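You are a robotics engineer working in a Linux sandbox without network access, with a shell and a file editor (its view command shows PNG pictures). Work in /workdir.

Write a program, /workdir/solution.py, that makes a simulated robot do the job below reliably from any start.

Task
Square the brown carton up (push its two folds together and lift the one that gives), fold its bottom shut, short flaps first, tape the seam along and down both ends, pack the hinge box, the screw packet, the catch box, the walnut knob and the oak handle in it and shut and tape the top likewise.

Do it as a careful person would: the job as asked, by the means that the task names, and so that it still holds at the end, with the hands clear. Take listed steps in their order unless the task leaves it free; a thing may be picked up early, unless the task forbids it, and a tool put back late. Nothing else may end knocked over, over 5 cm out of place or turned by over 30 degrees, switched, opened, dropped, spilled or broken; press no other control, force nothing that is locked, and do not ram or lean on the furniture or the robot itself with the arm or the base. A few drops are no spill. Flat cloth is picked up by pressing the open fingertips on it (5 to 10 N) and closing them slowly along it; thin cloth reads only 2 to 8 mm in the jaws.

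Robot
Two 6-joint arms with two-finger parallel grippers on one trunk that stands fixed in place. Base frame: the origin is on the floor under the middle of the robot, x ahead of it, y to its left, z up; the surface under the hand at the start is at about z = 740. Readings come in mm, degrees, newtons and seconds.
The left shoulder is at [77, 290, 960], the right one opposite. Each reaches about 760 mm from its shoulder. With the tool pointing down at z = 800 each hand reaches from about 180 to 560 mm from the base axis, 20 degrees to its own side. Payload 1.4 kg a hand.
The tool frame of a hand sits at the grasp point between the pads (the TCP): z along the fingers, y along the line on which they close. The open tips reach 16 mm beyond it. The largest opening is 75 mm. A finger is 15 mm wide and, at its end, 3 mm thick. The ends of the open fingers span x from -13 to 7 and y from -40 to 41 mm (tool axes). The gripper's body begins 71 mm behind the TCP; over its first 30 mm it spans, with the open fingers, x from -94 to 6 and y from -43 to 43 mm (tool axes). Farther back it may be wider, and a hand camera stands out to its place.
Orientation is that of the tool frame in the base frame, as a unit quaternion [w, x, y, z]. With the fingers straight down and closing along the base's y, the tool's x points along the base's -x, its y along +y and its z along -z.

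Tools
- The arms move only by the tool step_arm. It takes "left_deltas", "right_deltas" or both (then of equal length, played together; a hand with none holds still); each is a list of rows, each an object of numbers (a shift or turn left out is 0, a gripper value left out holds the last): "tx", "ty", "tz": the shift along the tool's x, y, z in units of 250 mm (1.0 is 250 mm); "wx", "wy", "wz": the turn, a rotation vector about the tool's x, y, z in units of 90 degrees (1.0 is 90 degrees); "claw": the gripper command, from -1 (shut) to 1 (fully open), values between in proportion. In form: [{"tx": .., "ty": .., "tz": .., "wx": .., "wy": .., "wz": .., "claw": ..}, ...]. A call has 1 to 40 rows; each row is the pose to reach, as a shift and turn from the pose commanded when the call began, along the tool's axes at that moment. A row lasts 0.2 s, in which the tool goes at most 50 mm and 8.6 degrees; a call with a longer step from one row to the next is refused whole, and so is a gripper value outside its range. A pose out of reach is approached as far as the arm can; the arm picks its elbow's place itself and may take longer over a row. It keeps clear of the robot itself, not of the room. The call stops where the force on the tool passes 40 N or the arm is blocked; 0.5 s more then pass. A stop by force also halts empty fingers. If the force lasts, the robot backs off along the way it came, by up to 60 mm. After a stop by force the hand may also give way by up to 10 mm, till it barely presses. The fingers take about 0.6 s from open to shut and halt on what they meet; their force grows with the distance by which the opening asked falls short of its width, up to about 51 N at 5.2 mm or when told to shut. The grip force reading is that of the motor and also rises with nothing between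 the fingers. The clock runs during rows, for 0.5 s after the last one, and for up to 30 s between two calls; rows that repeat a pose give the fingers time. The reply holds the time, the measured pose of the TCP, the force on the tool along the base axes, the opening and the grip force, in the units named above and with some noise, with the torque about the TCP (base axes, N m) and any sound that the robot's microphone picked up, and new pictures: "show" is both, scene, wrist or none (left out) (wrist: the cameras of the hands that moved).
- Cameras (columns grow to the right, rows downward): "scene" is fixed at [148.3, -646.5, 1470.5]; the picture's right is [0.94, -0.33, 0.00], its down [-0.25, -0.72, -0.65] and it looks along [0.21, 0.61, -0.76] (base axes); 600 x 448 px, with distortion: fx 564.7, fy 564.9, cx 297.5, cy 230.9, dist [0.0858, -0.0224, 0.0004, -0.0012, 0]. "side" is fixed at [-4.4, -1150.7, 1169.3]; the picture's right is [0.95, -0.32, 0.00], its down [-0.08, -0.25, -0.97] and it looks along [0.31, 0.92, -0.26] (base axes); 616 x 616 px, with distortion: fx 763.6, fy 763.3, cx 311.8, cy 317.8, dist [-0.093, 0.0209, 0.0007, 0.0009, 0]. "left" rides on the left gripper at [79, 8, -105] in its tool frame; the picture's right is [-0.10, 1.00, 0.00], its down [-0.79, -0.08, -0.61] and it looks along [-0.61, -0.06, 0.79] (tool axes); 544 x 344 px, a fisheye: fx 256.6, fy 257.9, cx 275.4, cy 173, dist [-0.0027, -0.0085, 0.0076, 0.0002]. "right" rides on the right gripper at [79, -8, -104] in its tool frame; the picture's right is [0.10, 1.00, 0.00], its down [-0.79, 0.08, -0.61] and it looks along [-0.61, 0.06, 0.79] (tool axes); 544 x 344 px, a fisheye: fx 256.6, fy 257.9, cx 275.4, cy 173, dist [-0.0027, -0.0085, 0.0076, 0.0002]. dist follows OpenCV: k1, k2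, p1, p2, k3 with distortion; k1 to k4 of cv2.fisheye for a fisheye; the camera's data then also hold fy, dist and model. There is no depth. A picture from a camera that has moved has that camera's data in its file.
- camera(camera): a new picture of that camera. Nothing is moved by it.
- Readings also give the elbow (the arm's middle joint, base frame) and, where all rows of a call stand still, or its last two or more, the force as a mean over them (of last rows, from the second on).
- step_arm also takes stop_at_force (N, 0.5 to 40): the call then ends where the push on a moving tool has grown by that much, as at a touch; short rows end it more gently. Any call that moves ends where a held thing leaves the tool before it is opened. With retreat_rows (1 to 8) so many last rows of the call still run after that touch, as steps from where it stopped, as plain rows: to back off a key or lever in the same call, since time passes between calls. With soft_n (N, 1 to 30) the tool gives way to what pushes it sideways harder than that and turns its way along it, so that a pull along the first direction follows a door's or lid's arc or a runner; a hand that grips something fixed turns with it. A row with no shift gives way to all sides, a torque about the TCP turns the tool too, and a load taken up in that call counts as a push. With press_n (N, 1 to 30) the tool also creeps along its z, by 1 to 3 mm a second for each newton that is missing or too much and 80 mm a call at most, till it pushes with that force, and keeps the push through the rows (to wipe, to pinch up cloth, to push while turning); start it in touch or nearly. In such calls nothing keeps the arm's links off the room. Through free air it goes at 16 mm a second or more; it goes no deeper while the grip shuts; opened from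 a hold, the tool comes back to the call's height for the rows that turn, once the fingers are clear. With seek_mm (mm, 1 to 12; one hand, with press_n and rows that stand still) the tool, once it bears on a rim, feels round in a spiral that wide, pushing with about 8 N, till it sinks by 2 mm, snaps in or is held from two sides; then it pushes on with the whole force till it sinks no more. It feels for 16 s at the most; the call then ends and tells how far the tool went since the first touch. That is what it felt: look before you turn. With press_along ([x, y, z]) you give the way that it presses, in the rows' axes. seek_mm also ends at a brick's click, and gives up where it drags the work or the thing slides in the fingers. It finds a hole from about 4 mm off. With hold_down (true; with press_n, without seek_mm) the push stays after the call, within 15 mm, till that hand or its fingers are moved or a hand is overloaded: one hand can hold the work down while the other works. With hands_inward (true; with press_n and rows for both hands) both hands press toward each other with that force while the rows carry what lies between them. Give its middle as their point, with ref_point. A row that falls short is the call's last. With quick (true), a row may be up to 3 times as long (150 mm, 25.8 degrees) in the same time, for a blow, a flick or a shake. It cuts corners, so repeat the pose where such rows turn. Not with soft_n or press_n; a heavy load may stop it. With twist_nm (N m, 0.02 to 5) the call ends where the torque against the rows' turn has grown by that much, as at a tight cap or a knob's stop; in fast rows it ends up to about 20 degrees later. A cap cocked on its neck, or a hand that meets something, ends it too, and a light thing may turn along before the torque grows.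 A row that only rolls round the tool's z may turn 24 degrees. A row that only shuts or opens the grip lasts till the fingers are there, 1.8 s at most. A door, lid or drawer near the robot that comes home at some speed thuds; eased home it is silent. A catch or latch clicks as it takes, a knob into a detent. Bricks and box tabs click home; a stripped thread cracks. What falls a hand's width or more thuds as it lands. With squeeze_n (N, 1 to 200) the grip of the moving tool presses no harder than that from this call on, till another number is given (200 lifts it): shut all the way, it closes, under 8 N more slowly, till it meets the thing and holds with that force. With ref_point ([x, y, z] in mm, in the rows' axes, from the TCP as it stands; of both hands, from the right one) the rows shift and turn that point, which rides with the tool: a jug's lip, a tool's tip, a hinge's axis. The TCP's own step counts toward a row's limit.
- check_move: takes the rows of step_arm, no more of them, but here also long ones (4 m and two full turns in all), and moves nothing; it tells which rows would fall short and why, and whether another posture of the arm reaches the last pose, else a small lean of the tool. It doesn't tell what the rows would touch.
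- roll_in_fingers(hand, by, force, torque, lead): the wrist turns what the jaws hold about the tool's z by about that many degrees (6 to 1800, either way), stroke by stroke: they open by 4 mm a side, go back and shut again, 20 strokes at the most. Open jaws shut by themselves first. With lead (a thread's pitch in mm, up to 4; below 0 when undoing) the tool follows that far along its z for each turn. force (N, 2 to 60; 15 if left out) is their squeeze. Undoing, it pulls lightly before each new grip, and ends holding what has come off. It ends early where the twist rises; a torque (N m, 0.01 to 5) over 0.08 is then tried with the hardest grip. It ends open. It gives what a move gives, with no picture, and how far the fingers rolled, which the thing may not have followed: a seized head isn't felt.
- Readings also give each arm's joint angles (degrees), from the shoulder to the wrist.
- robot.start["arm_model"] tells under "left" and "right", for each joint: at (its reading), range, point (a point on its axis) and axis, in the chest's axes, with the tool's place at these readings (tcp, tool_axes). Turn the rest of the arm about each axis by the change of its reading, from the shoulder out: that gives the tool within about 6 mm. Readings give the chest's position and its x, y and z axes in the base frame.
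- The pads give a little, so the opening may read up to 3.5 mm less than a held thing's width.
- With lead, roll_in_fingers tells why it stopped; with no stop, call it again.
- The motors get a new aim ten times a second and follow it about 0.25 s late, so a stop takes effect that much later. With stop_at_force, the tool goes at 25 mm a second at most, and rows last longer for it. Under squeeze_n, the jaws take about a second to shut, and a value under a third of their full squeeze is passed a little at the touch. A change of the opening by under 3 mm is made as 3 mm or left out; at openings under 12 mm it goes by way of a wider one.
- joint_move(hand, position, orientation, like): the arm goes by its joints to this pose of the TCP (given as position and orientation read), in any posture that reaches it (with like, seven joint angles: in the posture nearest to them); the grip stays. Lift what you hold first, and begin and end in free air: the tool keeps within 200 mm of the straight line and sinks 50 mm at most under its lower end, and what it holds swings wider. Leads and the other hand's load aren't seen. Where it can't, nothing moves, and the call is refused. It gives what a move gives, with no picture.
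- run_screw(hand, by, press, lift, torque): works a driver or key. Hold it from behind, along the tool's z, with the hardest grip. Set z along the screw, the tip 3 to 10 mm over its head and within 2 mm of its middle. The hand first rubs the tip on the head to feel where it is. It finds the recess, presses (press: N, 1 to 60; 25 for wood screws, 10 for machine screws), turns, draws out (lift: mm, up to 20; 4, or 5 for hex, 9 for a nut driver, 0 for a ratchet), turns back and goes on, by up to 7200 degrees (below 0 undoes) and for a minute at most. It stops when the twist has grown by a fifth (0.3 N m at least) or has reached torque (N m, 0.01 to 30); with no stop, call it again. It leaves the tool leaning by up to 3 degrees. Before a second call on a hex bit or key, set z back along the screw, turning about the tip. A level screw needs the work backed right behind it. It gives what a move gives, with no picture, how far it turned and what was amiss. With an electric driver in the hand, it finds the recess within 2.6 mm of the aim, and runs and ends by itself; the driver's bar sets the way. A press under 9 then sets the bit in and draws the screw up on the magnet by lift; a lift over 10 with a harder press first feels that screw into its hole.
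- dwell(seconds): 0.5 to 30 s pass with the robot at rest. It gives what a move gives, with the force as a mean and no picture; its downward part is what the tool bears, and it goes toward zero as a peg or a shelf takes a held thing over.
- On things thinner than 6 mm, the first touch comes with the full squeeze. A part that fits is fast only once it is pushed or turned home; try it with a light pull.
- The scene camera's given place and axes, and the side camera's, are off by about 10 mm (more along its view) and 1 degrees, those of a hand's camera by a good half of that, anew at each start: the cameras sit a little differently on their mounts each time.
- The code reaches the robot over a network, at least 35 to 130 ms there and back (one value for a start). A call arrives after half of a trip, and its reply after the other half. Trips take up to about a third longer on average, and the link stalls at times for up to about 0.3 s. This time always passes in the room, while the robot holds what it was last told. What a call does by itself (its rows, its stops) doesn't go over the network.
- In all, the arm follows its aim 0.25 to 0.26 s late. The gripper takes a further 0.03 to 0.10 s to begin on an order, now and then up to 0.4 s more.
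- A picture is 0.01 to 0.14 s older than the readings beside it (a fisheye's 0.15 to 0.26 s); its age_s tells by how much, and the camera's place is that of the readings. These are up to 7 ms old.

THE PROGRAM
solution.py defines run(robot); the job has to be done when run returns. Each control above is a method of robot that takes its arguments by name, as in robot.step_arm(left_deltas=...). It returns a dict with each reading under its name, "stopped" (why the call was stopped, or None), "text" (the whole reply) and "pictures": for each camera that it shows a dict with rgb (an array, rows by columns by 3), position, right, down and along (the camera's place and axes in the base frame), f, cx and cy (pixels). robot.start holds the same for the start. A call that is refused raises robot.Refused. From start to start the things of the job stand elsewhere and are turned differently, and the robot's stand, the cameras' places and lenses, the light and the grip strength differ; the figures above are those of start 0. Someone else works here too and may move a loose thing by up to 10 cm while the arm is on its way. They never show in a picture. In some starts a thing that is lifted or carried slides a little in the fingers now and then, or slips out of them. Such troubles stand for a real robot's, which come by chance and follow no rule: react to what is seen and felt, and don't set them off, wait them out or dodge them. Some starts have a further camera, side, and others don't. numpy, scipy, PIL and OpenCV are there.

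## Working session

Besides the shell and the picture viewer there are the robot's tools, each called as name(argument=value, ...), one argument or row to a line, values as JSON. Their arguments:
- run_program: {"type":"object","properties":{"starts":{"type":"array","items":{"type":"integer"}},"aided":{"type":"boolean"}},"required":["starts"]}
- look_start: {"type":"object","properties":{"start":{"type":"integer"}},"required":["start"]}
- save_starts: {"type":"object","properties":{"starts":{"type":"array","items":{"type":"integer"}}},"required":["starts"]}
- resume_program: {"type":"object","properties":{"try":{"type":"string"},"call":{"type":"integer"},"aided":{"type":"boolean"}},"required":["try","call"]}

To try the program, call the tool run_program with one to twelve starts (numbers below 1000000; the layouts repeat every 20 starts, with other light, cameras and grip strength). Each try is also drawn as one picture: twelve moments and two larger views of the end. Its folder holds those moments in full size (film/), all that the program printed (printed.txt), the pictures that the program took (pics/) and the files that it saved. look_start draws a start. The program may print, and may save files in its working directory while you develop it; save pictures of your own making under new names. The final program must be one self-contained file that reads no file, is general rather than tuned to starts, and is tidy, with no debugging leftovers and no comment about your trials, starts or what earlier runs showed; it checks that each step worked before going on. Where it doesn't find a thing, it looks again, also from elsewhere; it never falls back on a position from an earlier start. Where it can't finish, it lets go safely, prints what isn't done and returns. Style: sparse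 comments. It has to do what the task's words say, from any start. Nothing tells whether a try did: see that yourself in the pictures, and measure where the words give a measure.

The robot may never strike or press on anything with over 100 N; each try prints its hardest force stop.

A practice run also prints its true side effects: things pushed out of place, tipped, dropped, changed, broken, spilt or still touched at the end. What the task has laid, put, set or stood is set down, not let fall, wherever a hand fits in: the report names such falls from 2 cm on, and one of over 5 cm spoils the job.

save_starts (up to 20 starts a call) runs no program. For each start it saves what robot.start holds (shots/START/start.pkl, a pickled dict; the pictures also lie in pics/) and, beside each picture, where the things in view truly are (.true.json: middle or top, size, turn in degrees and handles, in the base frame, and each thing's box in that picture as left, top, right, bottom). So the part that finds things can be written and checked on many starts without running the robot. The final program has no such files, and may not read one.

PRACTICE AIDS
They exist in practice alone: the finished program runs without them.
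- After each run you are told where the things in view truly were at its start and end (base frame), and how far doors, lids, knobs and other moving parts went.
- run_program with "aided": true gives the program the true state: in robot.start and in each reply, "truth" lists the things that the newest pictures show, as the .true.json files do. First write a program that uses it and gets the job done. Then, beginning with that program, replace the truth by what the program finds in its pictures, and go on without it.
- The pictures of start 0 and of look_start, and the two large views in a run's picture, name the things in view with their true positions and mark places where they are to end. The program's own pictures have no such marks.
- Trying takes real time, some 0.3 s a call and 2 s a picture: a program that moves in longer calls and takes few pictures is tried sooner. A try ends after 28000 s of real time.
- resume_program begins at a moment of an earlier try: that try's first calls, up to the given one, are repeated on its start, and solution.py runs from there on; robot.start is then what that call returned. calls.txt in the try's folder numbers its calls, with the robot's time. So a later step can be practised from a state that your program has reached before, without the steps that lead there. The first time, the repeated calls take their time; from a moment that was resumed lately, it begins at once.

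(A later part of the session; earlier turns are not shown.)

```bash
cd /workdir && cat src/80_job.py
```

```text
# ---------------------------------------------------------------- the job

NEAR_RISE = 32


def choose(options, spare, enough=12):
    """The first option with enough room to spare, else the roomiest."""
    best = None
    for option in options:
        room = spare(option)
        if room >= enough:
            return option, room
        if best is None or room > best[1]:
            best = option, room
    return best


class Job:
    def __init__(self, robot):
        self.rig = Rig(robot)
        self.survey = Survey(self.rig)
        self.gun_home = self.gun_grip = self.taken_at = None
        self.taped, self.freshly_taped = set(), False
        self.unpacked = list(FITTINGS)

    @property
    def box(self):
        return Box(*self.survey.box[:3], 0 if self.survey.form.lying else self.survey.form.rim)

    def spare(self, paths, *touched, load=None, other=None, also=()):
        solids = [*self.rig.obstacles("table", *touched), solid(0 * Z, -2e3, 2e3, -2e3, 2e3, -500, -14), *also]
        return min(self.rig.ease(hand, aim, solids, load, other) for hand, path in paths.items() for aim in path)

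    def approach(self, **aims):
        self.rig.travel(**aims)
        self.survey.confirm_carton()

    def first_look(self):
        self.survey.calibrate()
        self.survey.find_gun()
        self.survey.find_fittings()

    # ------------------------------------------------------------ where to work

    def room_to_work(self, box):
        """Room to spare in all that is still to be done to the box where it stands."""
        rig, load = self.rig, WORK_GRIP.load
        room = min(self.spare(both(box.short, (-35, 52, 20), (38, -36), (11, -36, 17)), "carton"),
                   self.spare(both(box.long, (90, 52), (23, 6)), "carton"))
        if room < -10:
            return room
        gun = [box.roll(WORK_GRIP, *step) for step in ((130, -45, 90), (-108, -46, NEAR_RISE), (-108, -46, 62))]
        sides = rim_of(placed(box, block(-95, 95, -65, 65, 20, 20)), 5)
        room = min(room, self.spare({"right": gun}, "carton", "gun", load=load),
                   distances(sides, rig.obstacles("table", "carton", "board")).min() - 30,
                   distances(sides - 16 * Z, rig.obstacles("table", "carton")).min())
        for hold, step in ((box.straddle(5), (45, 17, 74)), (box.hold(0, 48, 4), (-30, 15, 52)),
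                           (box.hold(45, 8, 4), (-80, 14, 42))):
            beside = rig.spheres("right", rig.posture("right", box.roll(WORK_GRIP, *step)), 22, load)
            room = min(room, self.spare({"left": [hold]}, "carton", other=beside))
        if box.rim == UPRIGHT.rim and self.unpacked:
            packing = [box.inside(*step) for step in ((58, -13, -58, 19), (-57, -13, -65, -5), (-15, -13, 105, 20))]
            room = min(room, self.spare({"left": packing}, "carton"))
        return room

    def workplace(self, form):
        spots = [Box(x, y, yaw, form.rim) for x in range(370, 460, 20) for y in range(-180, -10, 20) for yaw in (-44, -48)]
        box, room = choose(spots, self.room_to_work, np.inf)
        LOG("workplace", box, room)
        return box

    def cramped(self):
        room = self.room_to_work(self.box)
        LOG("room to work", room)
        return room < 4 and room < self.room_to_work(self.workplace(self.survey.form)) - 8

    def move_box(self):
        self.carry(self.workplace(self.survey.form), self.survey.form.rim - 22)

    def carry(self, goal, height):
        self.bear(self.box._replace(rim=height), goal._replace(rim=height),
                  [(0, 25, 40), (0, 0, 15), (0, 0), (0, 0, 0, 6), (0, 12, 0, 6)],
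                  [(0, 12, 0, 6), (0, -1, 0, 6), (0, 0), (0, 15, 40)])
        self.survey.find_box(self.survey.form, np.r_[goal[:3], self.survey.box[3:]])

    def bear(self, box, goal, taking, leaving):
        """Take the box by its end walls between both hands, bring it to a goal and leave it there."""
        stations = [Box(*between) for between in np.linspace(box, goal, 4)[1:-1]]
        steps = [*itertools.product([box], taking), *itertools.product(stations, leaving[:1]),
                 *itertools.product([goal], leaving)]
        stances = sorted(itertools.product((60, 75, 45, 30), range(-60, 61, 15)),
                         key=lambda stance: abs(stance[0] - 60) + abs(stance[1]))

        def core(place):
            return bounds(place, self.survey.form.shape(np.r_[place[:3], 0, np.maximum(self.survey.box[4:], 0)]), -12)

        def spare(hand, stance):
            return min(self.spare({hand: [place.end(hand, stance, *step)]}, "carton", also=[core(place)])
                       for place, step in steps)

        chosen = {hand: choose(stances, functools.partial(spare, hand), 6)[0] for hand in HANDS}
        LOG("bear", *[(stance, round(spare(hand, stance))) for hand, stance in chosen.items()])
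        first, *rest = ({hand: place.end(hand, chosen[hand], *step) for hand in HANDS} for place, step in steps)
        self.approach(**first)
        for aims in rest:
            self.rig.glide(step=7, **aims)

    # ------------------------------------------------------------ squaring up

    def room_to_square(self, flat, *without):
        left, right = Fold("left", flat), Fold("right", flat)
        poses = {"left": [left.outside(18, 0), left.outside(18, 50), left.squeeze(0, 28)],
                 "right": [right.outside(18, 0), right.outside(18, 50), right.squeeze(0, 28), right.squeeze(90, 5),
                           right.squeeze(138, 0, 6, 36, 108, 10)]}
        swept = rim_of(placed(flat, block(-125, 224, -114, 114, 4, 4)[4:5]), 8)
        room = distances(swept, self.rig.obstacles("table", "carton", *without)).min() - 5
        pinch = Box(*flat, 0).pinch(-20, -102, 132, 45, 35, 60)
        return room if room < 0 else min(room, self.spare(poses, "carton", *without),
                                         self.spare({"left": [pinch, pinch.backed(50)]}, "carton") - 8)

    def place_flat(self):
        """Slide the flat carton between both hands to where they have room to square it."""
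        rig, flat = self.rig, self.survey.find_flat()
        LOG("room to square", self.room_to_square(flat))
        if self.room_to_square(flat) >= 6:
            return
        spots = [vec(x, y, yaw) for x in range(360, 450, 20) for y in range(-190, -50, 20) for yaw in range(-104, -70, 8)]
        spots.sort(key=lambda spot: norm((spot - flat) * (1, 1, 2)))
        goal, room = choose(spots, self.room_to_square, 13)
        if room < 6 and room < choose(spots, lambda spot: self.room_to_square(spot, "gun"), 13)[1] - 3:
            self.shift_gun(self.survey.gun + 110 * heading(self.survey.wall[2])[0])
            goal, room = choose(spots, self.room_to_square, 13)
        LOG("flat goal", goal, room)
        stances = sorted(itertools.product((30, 15, 42, 0, -15), range(-45, 46, 15), (0, -40, 40, -80, 80)),
                         key=lambda stance: abs(stance[0] - 30) + abs(stance[1]) + abs(stance[2]))

        def spare(fold):
            return self.spare({fold.hand: [fold.outside(14, 0), fold.outside(14, 50),
                                           fold._replace(flat=goal).outside(14, 0)]}, "carton")

        folds = [choose([Fold(hand, flat, 2, *stance) for stance in stances], spare, 10) for hand in HANDS]
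        LOG("stances", [(*fold[3:], round(room)) for fold, room in folds])
        folds = self.reach_folds([fold for fold, _ in folds], 14)
        self.squeeze(folds, (0, 0), (0, 6))
        rig.glide(step=8, **{fold.hand: [fold._replace(flat=spot).squeeze(0, 6) for spot in np.linspace(flat, goal, 5)]
                             + [fold._replace(flat=goal).outside(*step) for step in ((8, 3), (14, 50))] for fold in folds})
        rig.room["carton"], self.survey.flat = [bounds(goal, flat_shape(goal))], goal
        self.survey.find_flat()

    def reach_folds(self, folds, gap):
        self.approach(**{fold.hand: fold.outside(gap, 50) for fold in folds})
        felt = self.rig.settle(**{fold.hand: fold.outside(gap, 4) for fold in folds})
        folds = [fold._replace(floor=felt[fold.hand].point[2] - TABLE) for fold in folds]
        LOG("floor", *[fold.floor for fold in folds], *self.rig.force.values(), *self.rig.opening.values())
        if max(fold.floor for fold in folds) > 10:
            raise Failed("the fingertips did not reach the table beside the carton")
        self.rig.glide(step=5, **{fold.hand: fold.outside(gap - 4, 2 - SIDE[fold.hand]) for fold in folds})
        return folds

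    def squeeze(self, folds, *steps):
        """Gives the way from the left fingertips to the right ones, in the carton's axes."""
        self.rig.glide(step=6, spin=2, **{fold.hand: [fold.squeeze(*step) for step in steps] for fold in folds})
        return (self.rig.where("right").point - self.rig.where("left").point) @ turn(Z, folds[0].flat[2])

    def lift_fold(self, folds, up):
        """Push the folds together, `up` mm over the table, and lift. Pushed off its crease, a fold stays locked."""
        before = self.squeeze(folds, (0, 0, up), (0, 10, up))
        PEEK("push", up, before, self.rig.where("right").point[2] - TABLE - folds[1].floor, *self.rig.force.values())
        for force, rise in ((18, 1), (25, 4), (30, 8)):
            if before[0] < 308:
                return False
            before = self.squeeze(folds, (0, force, up + rise))
            PEEK("push", force, before, *self.rig.force.values())
        rising = (0, 29, up + 13), (8, 22), (12, 19), (17, 16), (23, 14), (30, 12)
        after = self.squeeze(folds, *rising)
        PEEK("thirty", norm(before) - norm(after), after, *self.rig.force.values())
        if 4 < norm(before) - norm(after) < 20:
            return True
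        self.squeeze(folds, (15, 10), (0, 6))
        return False

    def unlock(self):
        for up in (4.5, 6.5, 2.5, 8, 5):
            self.place_flat()
            folds = self.reach_folds([Fold(hand, self.survey.flat) for hand in HANDS], 18)
            if self.lift_fold(folds, up):
                return folds
            self.back_off()
        raise Failed("the carton's fold did not give")

    def reach_under_fold(self):
        """Take up a carton that has sprung part of the way back."""
        flat = np.r_[self.box.at(HALF_WIDTH * heading(self.survey.box[3])[0][1], 0, 0)[:2], self.box.yaw]
        folds = self.reach_folds([Fold(hand, flat) for hand in HANDS], 18)
        self.squeeze(folds, *[(angle, angle / 5, 3, 0, 120) for angle in range(0, 40, 10)])
        return folds

    def square(self):
        """Raise the end wall, then bend it well past upright so that it springs back square."""
        rig = self.rig
        folds, radius = (self.reach_under_fold(), 120) if self.survey.form else (self.unlock(), 130)
        left, right = folds
        self.survey.expect(SLEEVE, np.r_[left.flat, -5, np.zeros(4)])
        try:
            self.squeeze(folds, *[(angle, 410 / angle, 3, 0, radius) for angle in (40, 50, 60, 70, 80, 86)])
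        except Failed:
            self.squeeze(folds, (40, 4), (20, 4), (0, 0), (0, 0, 3, 0, 150))
            raise
        self.squeeze(folds, *[(86, 4, 3, opening, radius, 1) for opening in (12, 24, 36)],
                     (88, 4, 3, 36, 120, 2), (92, 4, 3, 36, 108, 5), (100, 3, 4, 36, 106, 9))
        PEEK("cradle", rig.force["right"])
        rig.glide(step=25, left=[left.outside(25, 20), left.outside(60, 80), left._replace(across=-40).outside(125, 120)])
        rig.glide(step=6, right=[right.squeeze(angle, 0, 6, 36, 108, 10) for angle in (110, 120, 130, 138)])
        rig.wait(6)
        PEEK("over", rig.force["right"])
        rig.glide(step=8, right=[*(right.squeeze(angle, 0, 6, 36, 108, 3) for angle in range(130, 80, -10)),
                                 right.squeeze(76, 0, 18, 36, 112), right.aim(150, 190, opening=36)])
        self.survey.find_box()

    def back_off(self):
        rig = self.rig
        for hand in HANDS:
            here = rig.where(hand)
            ways = [here.backed(back).moved(up * Z) for back, up in ((40, 45), (70, 0), (0, 50), (25, 0), (0, 0))]
            way = choose(ways, lambda aim: rig.ease(hand, aim, rig.room["body"], rig.load[hand], rig.other_arm(hand)), 0)[0]
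            rig.glide(**{hand: [here, way]})

    # ------------------------------------------------------------ standing the box up and turning it over

    def upend(self):
        """Pinch the lying box's upper flap, lift till the box hangs from it, and set it down at the workplace."""
        form = INVERTED if self.survey.form == SLEEVE else UPRIGHT
        rig, goal = self.rig, self.workplace(form)
        height = form.rim + FLAP - 12

        def path(option):
            pitch, swing, along = option
            box, (skew, _, _, flap, _) = self.box, self.survey.box[3:]
            top, edge = 2 * HALF_WIDTH * heading(skew)[1], (FLAP - 12) * heading(flap)[0]
            grasp = box.pinch(along + top[0] / 2, -WALL / 2 - edge[0], top[1] + 2 - edge[1], pitch, swing, 60)
            along += top[0] / 2
            between, diagonal = Box(*np.mean([box, goal], axis=0)[:3], 0), vec(top[1], height - 2, 0)
            landing = [turn(Z, tilt) @ diagonal + vec(-top[1] / 2 - tilt / 2, -form.rim, 0) for tilt in (20, 13, 6, 0)]
            return [grasp.backed(50), grasp, box.pinch(along, -77, norm(diagonal) - 30, 35, swing),
                    between.pinch(along, 10, norm(diagonal) + 14, 8, swing),
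                    goal.pinch(along, landing[0][0], landing[0][1] + 18, 3, swing),
                    *(goal.pinch(along, across, up, 3, swing) for across, up, _ in landing)]

        options = list(itertools.product((55, 45), (35, 50), (-20, 0)))
        option, room = choose(options, lambda option: self.spare({"left": path(option)}, "carton"), 16)
        LOG("pinch", option, room)
        if room < 12:
            self.carry(self.lying_place(), 95)
            option, room = choose(options, lambda option: self.spare({"left": path(option)}, "carton"), 16)
        before, grasp, *way = path(option)
        self.survey.park("right")
        self.approach(left=before)
        rig.glide(left=grasp)
        rig.grip("left", 0, 25)
        PEEK("pinched", rig.opening["left"], rig.force["left"])
        if rig.opening["left"] < 1:
            raise Failed("the flap is not between the fingers")
        rig.load["left"] = Load(2.5)
        self.survey.expect(form, np.r_[goal[:3], self.survey.box[3:]])
        rig.glide(step=15, spin=4, left=way[:3])
        PEEK("hang", rig.opening["left"], rig.force["left"])
        rig.glide(step=8, left=way[3:])
        PEEK("down", rig.opening["left"], rig.force["left"])
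        rig.release("left", 50)
        rig.glide(step=20, left=way[-1]._replace(opening=50).backed(70))
        self.survey.find_box()

    def lying_place(self):
        """Where the lying box clears the placard and its flap is easy to pinch."""
        reach = self.survey.form.rim - WALL / 2

        def spare(box):
< truncated lines 280-381 >
...te in states])
        self.lay_gun(states[-1])
        if not grip.firm:
            survey.find_gun()

    def gun_place(self):
        """The nearest way for the gun to lie in which the wrist can take it as it tapes."""
        gun, solids = self.survey.gun, self.rig.obstacles("table", "gun")

        def spare(state):
            return min(self.spare({"right": [WORK_GRIP.aim(state, up, 60) for up in (0, 90)]}, "gun"),
                       (distances(placed(state, GUN_BALLS[:, :3]), solids) - GUN_BALLS[:, 3]).min() - 20)

        origins = [gun] if self.gun_home is None else [gun, np.r_[self.gun_home[:2], gun[2]]]
        states = [origin + change for origin in origins
                  for change in itertools.product((0, -30, -60, -90), (0, -25, 25), range(-180, 180, 5))]
        goal, room = choose(sorted(states, key=lambda state: norm((state - gun) * (0.5, 0.5, 1))), spare, 18)
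        return gun if spare(gun) > min(4, room - 8) else goal

    def hold_flaps_down(self):
        rig, box, angle = self.rig, self.box, min(self.survey.box[4::2])
        span = np.clip(2 * FLAP * (1 - heading(angle)[0][1]) + 24, 50, 75)
        steps = [(50, 0, span), (28, 4, 50), (15, 10, 44)] if angle < 70 else [(4, 0)]
        self.approach(left=box.straddle(80, 0, span))
        rig.glide(step=8, left=[*(box.straddle(*step) for step in (*steps, (5, 17))), box.straddle(5, 20, push=2.5)])
        if abs(box.local(rig.where("left").point)[2] - 4) > 14:
            raise Failed("the flaps do not lie flat under the fingers")

    def roll(self, *steps, step=8):
        return self.rig.glide(step=step, spin=4, right=[self.box.roll(WORK_GRIP, *values) for values in steps])

    def roller(self):
        return self.box.local(self.rig.where("right", WORK_GRIP.local(ROLLER)).point)

    def start_tape(self):
        """Stick the tape's end on the far wall and roll it up over the edge."""
        self.rig.travel(right=self.box.roll(WORK_GRIP, 150, -20, 90, across=-30))
        for push in (-6, -8, -10):
            self.roll((130, -46, 90), step=15)
            self.roll((110, -46, 90, push))
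            TAPE(self, "press")
            if "rip" in self.roll((110, -30, 90, push), (110, -5, 88, push + 2)):
                break
        else:
            raise Failed("the tape's end did not stick")
        for up in range(10, 40, 6):
            TAPE(self, "wall")
            self.roll((107, up, 84, -2.5))
            if self.roller()[0] < 99 and self.roller()[2] > 9:
                break
        self.roll((92, max(up, 18), 80, -2, 1), (80, 17, 77, -2, 7), (55, 17, 74, -2, 12))
        TAPE(self, "top")
        if self.roller()[0] > 72 or abs(self.roller()[2] - 15) > 9:
            raise Failed("the gun's roller did not come up onto the seam")

    def run_tape(self):
        """Roll along the seam and over the near edge, the left hand changing its hold while the gun stands."""
        rig, box = self.rig, self.box
        rig.glide(step=20, left=[box.straddle(3, along=-36), box.straddle(30, along=-45, across=20),
                                 box.hold(-30, 60, 35, swing=35), box.hold(0, 48, 25)])
        rig.glide(step=8, left=box.hold(0, 48, 4, 14))
        steer = 0
        for along in (25, -6, -37, -68):
            steer -= 0.7 * self.roller()[1]
            self.roll((along, 15, 60 + along / 4, -2, 10, steer), step=10)
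            LOG("seam", self.roller(), steer)
        TAPE(self, "passed")
        rig.glide(step=10, left=[box.hold(0, 48, 25), box.hold(45, 8, 25), box.hold(45, 8, 4, 14),
                                 box.hold(45, 8, 4, 18, push=-2.5)])
        self.roll((-95, 12, 38, -2, 6, steer / 2), step=6)
        for along in range(-104, -150, -5):
            self.roll((along, 5, 35, 0, 2), step=6)
            if self.roller()[2] < 6:
                break

    def finish_tape(self):
        """Roll down the near wall, then tilt the gun till its blade cuts."""
        box = self.box
        self.roll((-108, -2, 34, 1, 2), (-108, -8, NEAR_RISE, 4, 2), (-108, -12, NEAR_RISE, 7, 2),
                  (-108, -41, NEAR_RISE, 7, 2), step=6)
        TAPE(self, "down")
        for rise in (60, 66, 72, 77):
            if "snap" in self.roll((-108, -42, rise, 6, 2)):
                break
        self.survey.box[4:], self.freshly_taped = 90, True
        self.roll((-140, -42, 55))
        self.rig.glide(step=25, left=[box.hold(45, 25, 30), box.hold(-10, 150, 80, swing=25)])
        self.roll((-130, 50, 60), (60, 50, 70, 0, 0, -80), step=25)

    def tape(self):
        rig, survey = self.rig, self.survey
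        self.take_gun(WORK_GRIP)
        rig.glide(step=15, right=WORK_GRIP.aim(survey.gun, 90))
        self.hold_flaps_down()
        self.start_tape()
        self.run_tape()
        self.finish_tape()
        rig.travel(right=WORK_GRIP.aim(survey.gun, 90))
        self.lay_gun(survey.gun)

    def smooth_end(self):
        """Wipe a loose end of tape down the near wall while the other hand backs the box."""
        box, stance = self.box, (60, 0)
        self.approach(left=box.end("left", stance, 0, 60, 10), right=box.end("right", stance, -10, 10, 45))
        self.rig.glide(step=8, right=[box.end("right", stance, -10, -25, gap) for gap in (20, 0)])
        strokes = (15, 6, 0), (-8, 6, 0), (-10, 0, 3), (-55, 0, 3), (-55, 0, 0), (-30, 40, 0)
        self.rig.glide(step=6, left=[box.end("left", stance, 0, *stroke) for stroke in strokes],
                       right=[box.end("right", stance, -10, -25, gap * (gap > 10), force) for _, gap, force in strokes])

    def check_tape(self):
        survey = self.survey
        survey.find_box()
        seam, near_end = survey.tape_seen(self.box)
        if seam and not near_end:
            self.smooth_end()
            survey.find_box()
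            seam, near_end = survey.tape_seen(self.box)
        if seam and near_end and min(survey.box[4:]) > 55:
            self.taped.add(survey.form)
            survey.box[4:] = 90
        self.freshly_taped = False

    # ------------------------------------------------------------ packing

    def grasp_of(self, fitting, state):
        """The fingertips' aim, how far the jaws have to be turned off the fitting's sides, and the room to spare."""
        rig, (length, width, height) = self.rig, fitting.size
        az = azimuth(placed(state, 0 * Z) - SHOULDER["left"])
        yaws = (az, az - 40, az + 40) if length == width else (state[2], state[2] + 180)

        def aim(option):
            yaw, tilt, sway, askew = option
            point = placed(state, (state[3] + max(height - 15, height / 3)) * Z)
            point -= (not askew) * max(0, length / 2 - 35) * heading(yaw)[0]
            return Aim(point, turn(heading(yaw + askew)[0], sway) @ lean(yaw + askew, tilt),
                       min(width + 26 - abs(sway) / 4 + abs(askew), 75))

        def spare(option):
            path = {"left": [aim(option), aim(option).backed(45).moved(25 * Z)]}
            reach = self.spare(path, "board", *(other.name for other in FITTINGS))
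            return reach - 50 if reach < 8 else min(reach, self.spare(path, fitting.name, "board") + 5)

        options = sorted(itertools.product(yaws, range(-12, 61, 8), range(-18, 19, 6), range(-28, 29, 14)), key=lambda option:
                         abs(vec(wrap(option[0] - az), option[1] - fitting.tilt, *option[2:])) @ (0.05, 1, 3, 10))
        option, room = choose(options, spare, 8)
        LOG("grasp", fitting.name, vec(*option), room)
        return aim(option), option[3], room

    def find_next(self):
        """A fitting that fell from over the open box and is nowhere round it lies inside."""
        fitting = self.unpacked[0]
        self.survey.park("right")
        if found := self.survey.find_again(fitting):
            self.unpacked[0] = found
        elif (abs(self.box.local(self.survey.last_seen[fitting.name])[:2]) < (HALF_LENGTH + 30, HALF_WIDTH + 30)).all():
            self.unpacked.pop(0)

    def pick(self, fitting):
        """Take a fitting up and give its corners in tool axes. One that is held askew is only turned where it lies."""
        rig, survey, (_, width, height) = self.rig, self.survey, fitting.size
        state = survey.fittings.pop(fitting)
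        rig.travel(left=self.grasp_of(fitting, state)[0].backed(45).moved(25 * Z)._replace(opening=75))
        state = survey.confirm_fitting(fitting, state)
        grasp, askew, _ = self.grasp_of(fitting, state)
        rig.glide(left=[grasp.backed(35), grasp])
        held = rig.grip("left", 0, 15)
        LOG("held", held, rig.force["left"])
        if not min(width, height) - 8 < held < max(width, height) + 8 + abs(askew):
            raise Failed(f"the {fitting.name} is not between the fingers")
        if askew:
            az = azimuth(grasp.point - SHOULDER["left"])
            angle = wrap(az + 90 - azimuth(grasp.axes[:, 1]))
            turned = grasp._replace(axes=turn(Z, angle) @ grasp.axes, opening=0).moved(-12 * heading(az)[0])
            rig.glide(left=[grasp._replace(opening=0).moved(6 * Z), turned.moved(6 * Z), turned])
            rig.release("left", grasp.opening)
            rig.glide(left=rig.last["left"].backed(45).moved(25 * Z))
            return None
        del rig.room[fitting.name]
        corners = (fitting.shape(state).reshape(-1, 3) - grasp.tcp) @ grasp.axes
        cover = np.array([[x * (fitting.size[0] - width) / 2, 0, 15, width / 2 + 8] for x in (-1, 0, 1)])
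        rig.load["left"], self.taken_at = Load(held, 1, 15 * Z, cover), grasp._replace(opening=0)
        rig.glide(step=20, left=self.taken_at.backed(30).moved(50 * Z))
        return corners

    def pack(self):
        """Pack the next fitting that has room round it for the fingers."""
        rig, box, seen = self.rig, self.box, self.survey.fittings
        fitting = choose(filter(seen.__contains__, self.unpacked), lambda it: self.grasp_of(it, seen[it])[2], 4)[0]
        self.unpacked.sort(key=fitting.__ne__)

        def inside(*place):
            aims = {sway: box.inside(*place, sway, fitting.tilt) for sway in range(max(fitting.along // 4, -12), 45)}
            return aims[max(aims, key=lambda sway: min(rig.ease("left", aims[sway], rig.room["body"]), 20) - sway / 3)]

        self.survey.park("right")
        if (corners := self.pick(fitting)) is None:
            return
        slot = vec(fitting.along, fitting.across, 8 - box.rim)
        place = slot + 20 * Z
        for _ in range(2):
            aim = inside(*place)
            spots = box.local(aim.point + corners @ aim.axes.T)
            place += slot - (spots[:, 0].mean(), slot[1], spots[:, 2].min())
        way = [inside(-15, -13, 112), inside(0.3 * place[0] - 5, 0.5 * place[1] - 6, 45),
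               aim.moved(box.at(*place) - aim.point + 40 * Z)]
        self.approach(left=way[0])
        try:
            rig.glide(step=15, left=way[1:])
            for down in (16, 24, 30, 35, 40):
                rig.glide(step=5, left=way[2].moved(-down * Z))
                LOG("lower", down, box.local(rig.where("left", 0 * Z).point) - place, rig.force["left"])
                if rig.force["left"][2] > 6:
                    break
            rig.release("left", rig.opening["left"] + 10)
        except Slipped:
            pass
        finally:
            rig.glide(step=20, left=[aim._replace(opening=rig.asked["left"]) for aim in way[::-1]])
        self.unpacked.remove(fitting)
        self.taken_at = None
        self.survey.find_box()
        ITEMS(self)

    # ------------------------------------------------------------ the whole job

    def next_step(self):
        """What the things' state, as last seen, calls for: a name and an action."""
        survey = self.survey
        if "board" not in self.rig.room:
            return "look round", self.first_look
        if survey.lost:
            return "find the carton again", self.recover
        if survey.form is None or survey.form == SLEEVE and survey.box[3] < -22:
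            return "square the carton", self.square
        end = "top" if INVERTED in self.taped else "bottom"
        if self.freshly_taped:
            return f"check the {end} tape", self.check_tape
        if survey.form.lying:
            return f"turn the {end} up", self.upend
        if survey.form == INVERTED and end == "top":
            return "tip the carton over", self.tip_over
        if survey.form in self.taped:
            if norm(survey.gun[:2] - self.gun_home[:2]) > 20 or abs(wrap(survey.gun[2] - self.gun_home[2])) > 10:
                return "put the tape gun back", functools.partial(self.shift_gun, self.gun_home)
            return None
        if self.cramped():
            return f"make room at the {end}", self.move_box
        if end == "top" and self.unpacked:
            fitting = self.unpacked[0]
            if fitting not in survey.fittings:
                return f"find the {fitting.name}", self.find_next
            return f"pack the {fitting.name}", self.pack
        if min(survey.box[5::2]) < 40:
            return f"fold the short {end} flaps", self.fold_short_flaps
        if min(survey.box[4::2]) < 33:
            return f"fold the long {end} flaps", self.fold_long_flaps
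        if (place := self.gun_place()) is not survey.gun:
            return "turn the tape gun", functools.partial(self.shift_gun, place)
        return f"tape the {end}", self.tape

    def let_go(self):
        """Put back whatever is held and draw the hands back."""
        rig, taken_at = self.rig, self.taken_at
        if rig.load["right"]:
            self.back_off()
            self.survey.park("left")
            rig.travel(right=self.gun_grip.aim(self.survey.gun, 90))
            self.lay_gun(self.survey.gun)
        if taken_at and rig.load["left"]:
            rig.travel(left=taken_at.backed(30).moved(50 * Z))
            rig.glide(step=8, left=taken_at)
        if taken_at:
            self.survey.last_seen[self.unpacked[0].name], self.taken_at = placed(rig.where("left").point, 0 * Z), None
        for hand in HANDS:
            if rig.load[hand] or rig.opening[hand] > rig.asked[hand] + 1.5:
                rig.release(hand, min(rig.opening[hand] + 20, 75))
        self.back_off()

    def recover(self):
        self.let_go()
        self.survey.identify()
        if "gun" not in self.rig.room:
            self.survey.find_gun()

    def work(self):
        survey, tries = self.survey, collections.Counter()
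        while step := self.next_step():
            name, action = step
            tries[name] += 1
            if tries[name] > (25 if survey.lost else 7):
                raise Failed(f"could not {name}")
            MARK(self, name)
            before = {survey.form: survey.box}
            try:
                action()
            except Failed as failure:
                FAIL(name, failure)
                survey.lost = survey.lost or {**before, survey.form: survey.box}
        for hand in HANDS:
            survey.park(hand)
```

```bash
cd /workdir && sed -n 278,384p src/80_job.py
```

```text
        def spare(box):
            corners = np.array([box.at(along, reach, 0) for along in (-95, 0, 95)])
            return min(self.spare({"left": [box.pinch(0, -102, 132, 45, 35, 60).backed(50)]}, "carton"),
                       distances(corners, self.rig.room["placard"]).min())

        return choose([Box(x, -110, -88, 0) for x in range(420, 350, -10)], spare, 30)[0]

    def tip_over(self):
        """Lift the taped box by two off-centre points, so that it swings onto its side."""
        goal = self.lying_place()
        self.bear(self.box._replace(rim=0), goal,
                  [(-38, 123, 40), (-38, 100, 18), (-38, 100), (-38, 100, 0, 6), (0, 154, 0, 6)],
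                  [(-16, 154, 0, 6), (-16, 103, 0, 6), (-16, 103), (-16, 120, 40)])
        self.survey.find_box(ON_ITS_SIDE, np.r_[goal[:3], np.zeros(5)])

    # ------------------------------------------------------------ flaps

    def fold_short_flaps(self):
        """Fold both in at once, and crease them by closing the jaws on wall and flap."""
        rig, box = self.rig, self.box
        self.approach(left=box.short("left", -50, 100, 20), right=box.short("right", -45, 52, 20, across=-110))
        rig.glide(step=20, **both(box.short, (-38, 52, 20)))
        PEEK("ready", *rig.force.values())
        rig.glide(step=10, **both(box.short, (0, 48, 30, 2), (20, 42, 50, 5, 2), (35, 30, 65, 3, 5), (42, 8, 75, 0, 6),
                                  (40, -15, 75, -2, 5), (38, -36, 75, -4, 4)))
        PEEK("in", *rig.force.values())
        closest, squeeze = ((11, -36, 17), 200) if self.survey.form == INVERTED else ((19, -36, 22), 24)
        rig.glide(rest=3, squeeze=squeeze, **both(box.short, (39, -36, 45), (26, -36, 32), closest))
        rig.wait(6)
        PEEK("pliers", *rig.force.values(), *rig.opening.values())
        rig.glide(rest=3, **both(box.short, (42, -34)))
        rig.glide(**both(box.short, (38, 26, 70), (-30, 40, 20)))
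        rig.glide(step=25, left=box.short("left", -50, 100, 20), right=box.short("right", -45, 45, 20, across=-130))
        self.survey.box[[5, 7]] = 90
        self.survey.find_box()

    def fold_long_flaps(self):
        """Both at once, so that the box stays put; one that is folded already is held flat for the other."""
        rig, box = self.rig, self.box
        folded = {"left": self.survey.box[6] > 33, "right": self.survey.box[4] > 33}
        paths = both(box.long, (95, 50), (68, 52, 1), (58, 51, 5, 1), (50, 48, 6, 2), (40, 44, 6, 4), (33, 39, 5, 6),
                     (27, 28, 4, 8), (24, 18, 2, 10), (23, 6, 0, 12))
        self.approach(left=box.long("left", 115, 60), right=box.long("right", 130, 60))
        for first in sorted(set(folded.values()), reverse=True):
            rig.glide(step=8, **{hand: paths[hand] for hand in HANDS if folded[hand] == first})
        rig.wait(6)
        PEEK("pressed", *[box.local(rig.where(hand).point) for hand in HANDS], *rig.force.values())
        rig.glide(step=15, **both(box.long, (45, 55), (100, 75)))
        self.survey.box[[4, 6]] = 50
        self.survey.find_box()
        if max(self.survey.box[4::2]) < 33:
            self.fold_short_flaps()

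    # ------------------------------------------------------------ the tape gun

    def take_gun(self, grip):
        rig, survey = self.rig, self.survey
        for _ in range(4):
            before = survey.gun
            rig.travel(right=grip.aim(before, 90, 60))
            if not survey.match_gun([rig.look("right")], before, 24):
                survey.find_gun()
            elif norm(survey.gun[:2] - before[:2]) < 12:
                break
        rig.glide(step=15, right=[grip.aim(survey.gun, up, 60) for up in (50, 0)])
        if not 17 < rig.grip("right", 0, 200 if grip.firm else 10) < (27 if grip.firm else 42):
            raise Failed("the gun's handle is not between the fingers")
        LOG("gun held", rig.opening["right"], rig.force["right"])
        if self.gun_home is None:
            self.gun_home = survey.gun
        rig.load["right"], self.gun_grip = grip.load, grip
        del rig.room["gun"]

    def lay_gun(self, state):
        rig, grip = self.rig, self.gun_grip
        rig.glide(step=8, right=[grip.aim(state, 15 * grip.firm), grip.aim(state, 1)])
        rig.load["right"] = None
        rig.glide(right=grip.aim(state, 1))
        LOG("gun laid", rig.force["right"])
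        rig.grip("right", 60)
        rig.glide(step=20, right=grip.aim(state, 90, 60))
        self.survey.gun, rig.room["gun"] = state, gun_solids(state)

    def shift_gun(self, goal):
        """Lay the gun elsewhere, by a grip that suits both places. If it has to be held askew, it is slid nearer."""
        rig, survey = self.rig, self.survey

        def way(grip):
            change = np.r_[goal[:2] - survey.gun[:2], wrap(goal[2] - survey.gun[2]) * grip.firm]
            return [survey.gun + share * change for share in np.linspace(0, 1, 5)]

        def spare(grip):
            states = way(grip)
            return min(self.spare({"right": [grip.aim(state, up, 60) for state in states[::4] for up in (0, 90)]}, "gun"),
                       self.spare({"right": [grip.aim(state, 30) for state in states[1:]]}, "gun", load=grip.load))

        grip, room = choose(FIRM_GRIPS, spare)
        if room < 0:
            grip, room = choose(SKEW_GRIPS + FIRM_GRIPS, spare, 5)
        LOG("shift", goal, room, (FIRM_GRIPS + SKEW_GRIPS).index(grip) if 0 else grip.axes[:, 2], grip.firm)
        self.take_gun(grip)
        states = way(grip)
        rig.glide(right=[grip.aim(state, 30 * grip.firm) for state in states])
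        self.lay_gun(states[-1])
        if not grip.firm:
            survey.find_gun()
```

```bash
cd /workdir && cat src/60_survey.py
```

```text
# ---------------------------------------------------------------- finding things

def around(view, faces):
    return cv2.dilate(silhouette(view.lens, view.pose, faces), np.ones((5, 5), np.uint8)) > 0


def cues_of(views, kind, ignoring=()):
    cues = [view.cue(kind) for view in views]
    for view, cue in zip(views, cues):
        for faces in ignoring:
            cue[around(view, faces)] = np.nan
    return cues


def refine(shape, state, spread, views, cues):
    state = search(shape, state, views, cues, 12, 3, range(-9, 10, 3), 8)[0]
    return fit(shape, state, spread, views, cues, (6, 4, 3, 3))


def find_wall(views, carton, placard, nearest=520):
    """A point of the wall along the table's left end and the table's direction, from the light strip round its top."""
    grid = np.stack(np.meshgrid(np.arange(0, 1000, 4.0), np.arange(-800, 800, 4.0), [TABLE]), -1)[:, :, 0]
    cues = cues_of(views, "card", [flat_shape(carton), placard_shape(placard)])
    layers = np.array([sample(cue, project(view.lens, view.pose, grid), np.nan) for view, cue in zip(views, cues)])
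    seen = np.isfinite(layers)
    ridges = [cv2.morphologyEx(np.nan_to_num(layer, nan=1), cv2.MORPH_TOPHAT, np.ones((7, 7))) for layer in layers]
    ridge = (ridges * seen).sum(axis=0) / np.maximum(seen.sum(axis=0), 2)
    middle = placed(carton, 65 * X)
    spots, weights = grid[ridge > 0.05] - middle, np.minimum(ridge[ridge > 0.05], 0.25)

    def strongest(direction, least, most):
        votes, bins = np.histogram(spots @ direction, np.arange(least - 20, most, 4), weights=weights)
        votes = np.convolve(votes, [-1, -1, -1, 0, 2, 2, 2, 0, -1, -1, -1], "valid")
        return votes.max(), bins[votes.argmax() + 5] + 7

    yaw = max(placard[2] + np.arange(-11, 11, 0.5), key=lambda yaw: strongest(-heading(yaw)[1], 90, 450)[0]
              + strongest(-heading(yaw)[0], nearest, 850)[0])
    votes, distance = strongest(-heading(yaw)[0], nearest, 850)
    return np.r_[(middle - heading(yaw)[0] * (distance if votes > 35 else nearest))[:2], yaw]


class Survey:
    """Finds the things on the table and keeps the rig's obstacles up to date."""

    def __init__(self, rig):
        self.rig = rig
        self.camera = {hand: rig.look(hand, rig.robot.start["pictures"][hand]).place for hand in HANDS}
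        self.flat = self.placard = self.wall = self.gun = self.form = self.box = self.lost = None
        self.fittings, self.last_seen = {}, {}

    @property
    def carton(self):
        return self.form.shape(self.box) if self.form else flat_shape(self.flat)

    def outlooks(self, hand, target, ranges, ahead, room=25):
        """Postures from which the hand's camera looks down on a target, `ahead` mm beyond the fingertips."""
        rig, found, camera = self.rig, [], self.camera[hand]
        solids, other, az = rig.obstacles(), rig.other_arm(hand), azimuth(target - SHOULDER[hand])
        sight = (vec(ahead, 0, TIP) - camera) / norm(vec(ahead, 0, TIP) - camera)
        for distance, swing, tilt, roll in itertools.product(ranges, range(-100, 101, 25), (-30, -15, 0, 15, 35, 55),
                                                             (-90, -45, 0, 45, 90)):
            R = lean(az + swing, tilt, roll)
            q = rig.posture(hand, Aim(target, R, 75, at=camera + distance * sight))
            if (R @ sight)[2] < -0.5 and joint_margin(q) > 9 and rig.clearance(hand, q, 75, solids, other=other) > room:
                found.append((q, R @ sight))
        return found

    def visit(self, hand, q):
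        self.rig.travel(**{hand: self.rig.aim_at(hand, q, 75)})
        return self.rig.look(hand)

    def overlook(self, hand, target, count=1, ranges=(300, 380), way=-Z):
        """Pictures of a target from a near outlook along a way, then from others with a different line of sight."""
        options, views, sights = self.outlooks(hand, target, ranges, 40), [], []
        for _ in range(count if options else 0):
            here = self.rig.joints[hand]
            q, sight = min(options, key=lambda option: norm((option[0] - here) * vec(1, 1, 1, 0.7, 0.7, 0.5))
                           - 400 * option[1] @ way - 300 * min([0.45] + [norm(option[1] - old) for old in sights]))
            sights.append(sight)
            views.append(self.visit(hand, q))
        return views

    def park(self, hand):
        q = vec(-10, -8, 108, 70, 0, 0) if hand == "left" else vec(-60, -8, 108, 70, 0, 0)
        self.rig.travel(**{hand: self.rig.aim_at(hand, q, 75)})

    def calibrate(self):
        """Find the flat carton, and from its outline in many postures the errors of the arms and cameras."""
        rig = self.rig
        rig.calibration.values[:] = 0
        views = [rig.look(name) for name in ("scene", "right", "left")]
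        cues = cues_of(views, "card")
        guess, contrast = search(flat_shape, (380, -120, -90), views[:2], cues[:2], 300, 20, range(-90, 90, 8))
        if contrast < 0.3:
            raise Failed("the flat carton was not found")
        starts = [search(flat_shape, guess, [view], [cue], 70, 7, range(-12, 13, 3), 8)[0]
                  for view, cue in zip(views, cues)]
        self.flat = fit(flat_shape, guess, (50, 50, 20), views, cues, (12, 12, 10, 8, 6, 4, 3), 24, starts, True)[0]
        self.map_room(views)
        for hand, idle in (HANDS, HANDS[::-1]):
            self.park(idle)
            views += [rig.look(idle), rig.look("scene")]
            middle = placed(self.flat, 65 * X)
            visited = [views[0].joints[hand]]
            for ahead, count in ((0, 3), (45, 5)):
                options = [q for q, _ in self.outlooks(hand, middle, (260, 340), ahead, 45)]
                tour = []
                for _ in range(count):
                    tour.append(max(options, key=lambda q: min(norm((q - old) * vec(2, 1, 1, 1, 1, 0.6))
                                                               for old in visited + tour)))
                visited += tour
                views += [self.visit(hand, q) for q in sorted(tour, key=lambda q: q[5] if ahead else -q[5])]
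            rig.calibration.mount[hand] = find_mount([view for view in views if view.name == hand])
        for view in views:
            view.mask_robot()
        self.flat, agreement = fit(flat_shape, self.flat, (50, 50, 20), views, cues_of(views, "card"),
                                   (24, 20, 16, 12, 9, 6, 4, 3, 3), 24, calibrate=True)
        LOG("calibrated", self.flat, agreement, rig.calibration.values[[3, 4, 5, 15, 16, 17]], TRUE())
        rig.last = dict.fromkeys(HANDS)
        if agreement < 0.72:
            raise Failed("the pictures of the flat carton do not agree")
        self.map_room(views)

    def map_room(self, views):
        cues = cues_of(views, "white", [self.carton])
        guess = np.r_[placed(self.flat, vec(65, 230, 0))[:2], self.flat[2]]
        placard = search(placard_shape, guess, views[:7], cues[:7], 210, 14, range(-40, 41, 4), 10)[0]
        self.placard = fit(placard_shape, placard, (20, 20, 5), views, cues, count=24)[0]
        self.wall = find_wall(views, self.flat, self.placard)
        LOG("room", self.placard, self.wall)
        self.rig.room.update(placard=[solid(self.placard, -212, 212, 0, 150, -20, 284, -20)],
                             wall=[solid(self.wall, -500, 0, -900, 900, 0, 900)],
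                             carton=[bounds(self.flat, self.carton)])

    def card_cues(self, views):
        """The carton's colour where the bare table lies behind it."""
        others = [fitting.shape(state) for fitting, state in self.fittings.items()]
        if "gun" in self.rig.room:
            others.append(placed(self.gun, np.vstack([drum(30, 12, 56, 0, 58), block(30, 154, -63, 0, 0, 58)])))
        cues = cues_of(views, "card", [placard_shape(self.placard), *others])
        left_end = (placed(self.wall, 25 * X) - placed(self.placard, 0 * Z)) @ heading(self.wall[2])[0]
        top = np.array([[[x, y, 0], [x + 100, y, 0], [x + 100, y + 100, 0], [x, y + 100, 0]]
                        for x in left_end + np.arange(0, 1100, 100) for y in range(-490, 100, 100)])
        for view, cue in zip(views, cues):
            cue[silhouette(view.lens, view.pose, placed([*self.placard[:2], self.wall[2]], top)) == 0] = np.nan
        return cues

    def all_views(self, target, count=1):
        views = [view for hand in HANDS[::-1] for view in self.overlook(hand, target, count, (330, 400))]
        return views + [self.rig.look("scene")]

    def find_flat(self, views=None):
        for count in (1, 2):
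            views = views or self.all_views(placed(self.flat, 65 * X), count)
            cues = self.card_cues(views)
            state = search(flat_shape, self.flat, views, cues, 130, 10, range(-40, 41, 4), 8)[0]
            state, agreement = refine(flat_shape, state, (20, 20, 10), views, cues)
            LOG("flat", state, agreement, TRUE())
            if agreement > 0.65:
                self.flat, self.form = state, None
                self.rig.room["carton"] = [bounds(state, self.carton)]
                return state
            views = None
        raise Failed("the flat carton was not found")

    def expect(self, form, state, margin=25):
        self.form, self.box = form, np.array(state, float)
        self.rig.room["carton"] = [bounds(self.box, self.carton, margin)]

    def match_box(self, form, guess, views, turns=32, span=130):
        """A flap taken to be folded is raised again where card is seen in its place."""
        cues = self.card_cues(views)

        def fitted(state, reaches):
            return fit(form.shape, state, np.r_[20, 20, 10, 8, np.where(state[4:] < 80, 12, 0.1)], views, cues, reaches, 16)

        state = search(form.shape, guess, views, cues, span, 10, range(-turns, turns + 1, 4), 6)[0]
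        state = fitted(state, (16, 14, 12, 9, 6, 4))[0]
        for angle, flap in itertools.product((0, 25, 50), range(4, 8)):
            if state[flap] > angle + 20 and (flap % 2 == 0 or min(state[4::2]) < 33):
                raised = np.where(np.arange(8) == flap, angle, state)
                values = np.concatenate([cue[silhouette(view.lens, view.pose, form.shape(raised)) > around(view, form.shape(state))]
                                         for view, cue in zip(views, cues)])
                if (values > 0.5).sum() > 2 * (values < 0.5).sum() + 60:
                    state = raised
        return fitted(state, (9, 6, 4, 3, 3))

    def identify(self):
        """Which of the ways in question the carton rests in, after a mishap. None stands for flat."""
        guesses = [(form, guess) for form, guess in self.lost.items() if form]
        if SLEEVE in self.lost and INVERTED not in self.lost:
            guesses += [(SLEEVE, np.r_[self.lost[SLEEVE][:3], skew, np.zeros(4)]) for skew in range(-75, 0, 17)]
        views = guesses and self.all_views(placed(np.mean([guess for _, guess in guesses], axis=0), 90 * Z), 2)
        matches = [(None, None, 0.55)]
        for span in (130, 280):
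            matches += [(form, *self.match_box(form, guess, views, 88, span)) for form, guess in guesses]
            form, state, agreement = max(matches, key=lambda match: match[2])
            if agreement > 0.7:
                break
        LOG("identify", *[(*form, state.round(), round(float(agreement), 2)) for form, state, agreement in matches[1:]], BOX(), TRUE())
        if form and state[3] > -81:
            self.expect(form, state, 4)
        elif form or None in self.lost:
            self.find_flat()
        else:
            raise Failed("the carton was not found")
        self.lost = None

    def confirm_carton(self):
        """With the hands about to touch it: is it still where it was seen?"""
        shape, state = (self.form.shape, self.box) if self.form else (flat_shape, self.flat)
        views = [self.rig.look(name) for name in (*HANDS, "scene")]
        cues = self.card_cues(views)
        here, anywhere = (search(shape, state, views, cues, span, 10, range(-turns, turns + 1, 6))[1]
                          for span, turns in ((10, 6), (110, 30)))
        LOG("still there", here, anywhere)
        if anywhere > max(here + 0.2, 0.35):
            raise Failed("the carton has been moved")

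    def tape_seen(self, box):
        """Whether a strip warmer than the card covers the seam and, if in sight, the far end; and the near end."""
        stations = vec(-126, -111, -75, -38, 0, 38, 75, 115)
        along, across = np.meshgrid(stations, (-12, 12, -44, 44), indexing="ij")
        spots = placed(box, np.stack([np.clip(along, -96, 96), across, box.rim - np.maximum(abs(along) - 96, 0)], -1))
        normals = np.where(abs(stations[:, None]) > 96, np.sign(stations[:, None]) * box.way(1, 0, 0), Z)
        warmer = np.full(len(stations), np.nan)
        for count in (1, 2):
            for hand, side in SIDE.items():
                for view in self.overlook(hand, box.at(-95 * side, 0, -20), count, (220, 280), box.way(side, 0, -0.45)):
                    warmth = np.where(view.clear, cv2.blur(view.tones[..., 0] - view.tones[..., 2], (3, 3)), np.nan)
                    values = sample(warmth, project(view.lens, view.pose, spots), np.nan)
                    sights = view.pose[0] - spots[:, 0]
                    facing = (sights * normals).sum(axis=1) > 0.3 * norm(sights)
                    step = values[:, :2].min(axis=1) - np.fmin(values[:, 2], values[:, 3])
                    warmer = np.fmax(warmer, np.where(facing, step, np.nan))
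            LOG("tape", 100 * warmer)
            taped = warmer > 0.12
            seen = taped[2:-1].sum() >= 4 and (taped[-1] or np.isnan(warmer[-1])), taped[:2].all()
            if all(seen):
                break
        return seen

    def find_box(self, form=None, guess=None):
        """Look at the squared carton from above with all cameras."""
        if form:
            self.expect(form, guess)
        views = []
        for count in (1, 2):
            views += self.all_views(placed(self.box, 90 * Z), count)
            state, agreement = self.match_box(self.form, self.box, views)
            LOG("box", state, agreement, BOX(), TRUE())
            if agreement > 0.68 - 0.07 * count:
                self.expect(self.form, state, 4)
                return
        raise Failed("the carton does not rest as it should")

    def find_gun(self):
        """Look for the tape gun to the right of the carton, or where it lay before."""
        right, back = heading(self.wall[2])
        first = placed(self.flat, 65 * X) + 350 * right if self.gun is None else placed(self.gun, 0 * Z)
        for shift in (0 * Z, -120 * back, 150 * right, 150 * back, -200 * right):
            if (self.match_gun(self.overlook("right", first + shift), first + shift, 200, 0.35)
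                    and self.match_gun(self.overlook("right", placed(self.gun, -60 * X), 2), self.gun, 200)):
                return
        raise Failed("the tape gun was not found")

    def match_gun(self, views, near, span, least=0.5):
        cues = cues_of(views, "blue")
        state, contrast = search(gun_shape, np.r_[near[:2], 0], views, cues, span, 8, range(0, 360, 8))
        if contrast < 0.35:
            return False
        state, agreement = refine(gun_shape, state, (20, 20, 10), views, cues)
        LOG("gun", state, contrast, agreement, WHERE("blue tape gun"))
        if agreement > least:
            self.gun, self.rig.room["gun"] = state, gun_solids(state)
        return agreement > least

    def find_fittings(self):
        """Look for all the fittings; they lie together to the left of the carton."""
        right, back = heading(self.wall[2])
        target = placed(self.flat, 65 * X) + 70 * back
        target += right * ((placed(self.wall, 240 * X) - target) @ right)
        for shift in (0 * Z, -50 * back, 110 * back, 130 * right):
            views = self.overlook("left", target + shift, 1, (360, 440))
            for fitting in sorted(FITTINGS, key=lambda fitting: fitting.cue == "orange"):
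                if fitting not in self.fittings:
                    self.match_fitting([fitting], views, target, 260, 0.75)
            if self.fittings:
                target = placed(np.median(list(self.fittings.values()), axis=0), 0 * Z)
            self.fittings = {fitting: state for fitting, state in self.fittings.items() if norm(state[:2] - target[:2]) < 220}
            if len(self.fittings) == len(FITTINGS):
                break
        self.last_seen = {fitting.name: target for fitting in FITTINGS}
        self.rig.room["board"] = [solid(state, -62, 62, -62, 62, 0, 8) for state in self.fittings.values()]

    def find_again(self, fitting):
        """Look round where a fitting was last; gives it as it now rests, or None."""
        for spot in self.last_seen[fitting.name] + 90 * np.array([0 * Z, Y, X, -X, -Y]):
            views = self.overlook("left", spot, 2)
            if found := self.match_fitting(fitting.rests, views, spot, 180, 0.5 if fitting.cue == "walnut" else 0.65):
                return found
        return None

    def confirm_fitting(self, fitting, state):
        """Its place as seen from just above, where it lies in the hand's shadow."""
        views = [self.rig.look("left")]
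        cues = [cv2.morphologyEx(views[0].cue(fitting.cue, shaded=True), cv2.MORPH_CLOSE, np.ones((5, 5)))]
        state, contrast = search(fitting.shape, state, views, cues, 18, 3, range(-12, 13, 4))
        state, agreement = refine(fitting.shape, state, (10, 10, 10, 2), views, cues)
        LOG("close", state, contrast, agreement, WHERE(fitting.name))
        if min(contrast, agreement - 0.1) < (0.35 if fitting.cue == "walnut" else 0.5):
            raise Failed(f"the {fitting.name} is not under the hand")
        self.last_seen[fitting.name] = placed(state, 0 * Z)
        return state

    def match_fitting(self, rests, views, near, span, least):
        """Note and give the way of resting that suits the pictures best, if enough of its outline agrees."""
        known = [other.shape(state) for other, state in self.fittings.items()
                 if {other.cue, rests[0].cue} == {"orange", "oak"}]
        matches = [(least, None, None)]
        for fitting in rests:
            cues = cues_of(views, fitting.cue, [self.carton, placard_shape(self.placard), *known])
            for _ in range(3):
                state, contrast = search(fitting.shape, np.r_[near[:2], 0, 7], views, cues, span, 6, fitting.turns)
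                if contrast < 0.35:
                    break
                state, agreement = refine(fitting.shape, state, (10, 10, 10, 2 * len(views)), views, cues)
                LOG(fitting.name, state, contrast, agreement, WHERE(fitting.name))
                matches.append((agreement, fitting, state))
                if agreement > 0.75:
                    break
                for view, cue in zip(views, cues):
                    cue[around(view, fitting.shape(state))] = np.nan
        _, fitting, state = max(matches, key=lambda match: match[0])
        if fitting:
            self.fittings[fitting], self.rig.room[fitting.name] = state, [bounds(state, fitting.shape(state))]
        return fitting
```

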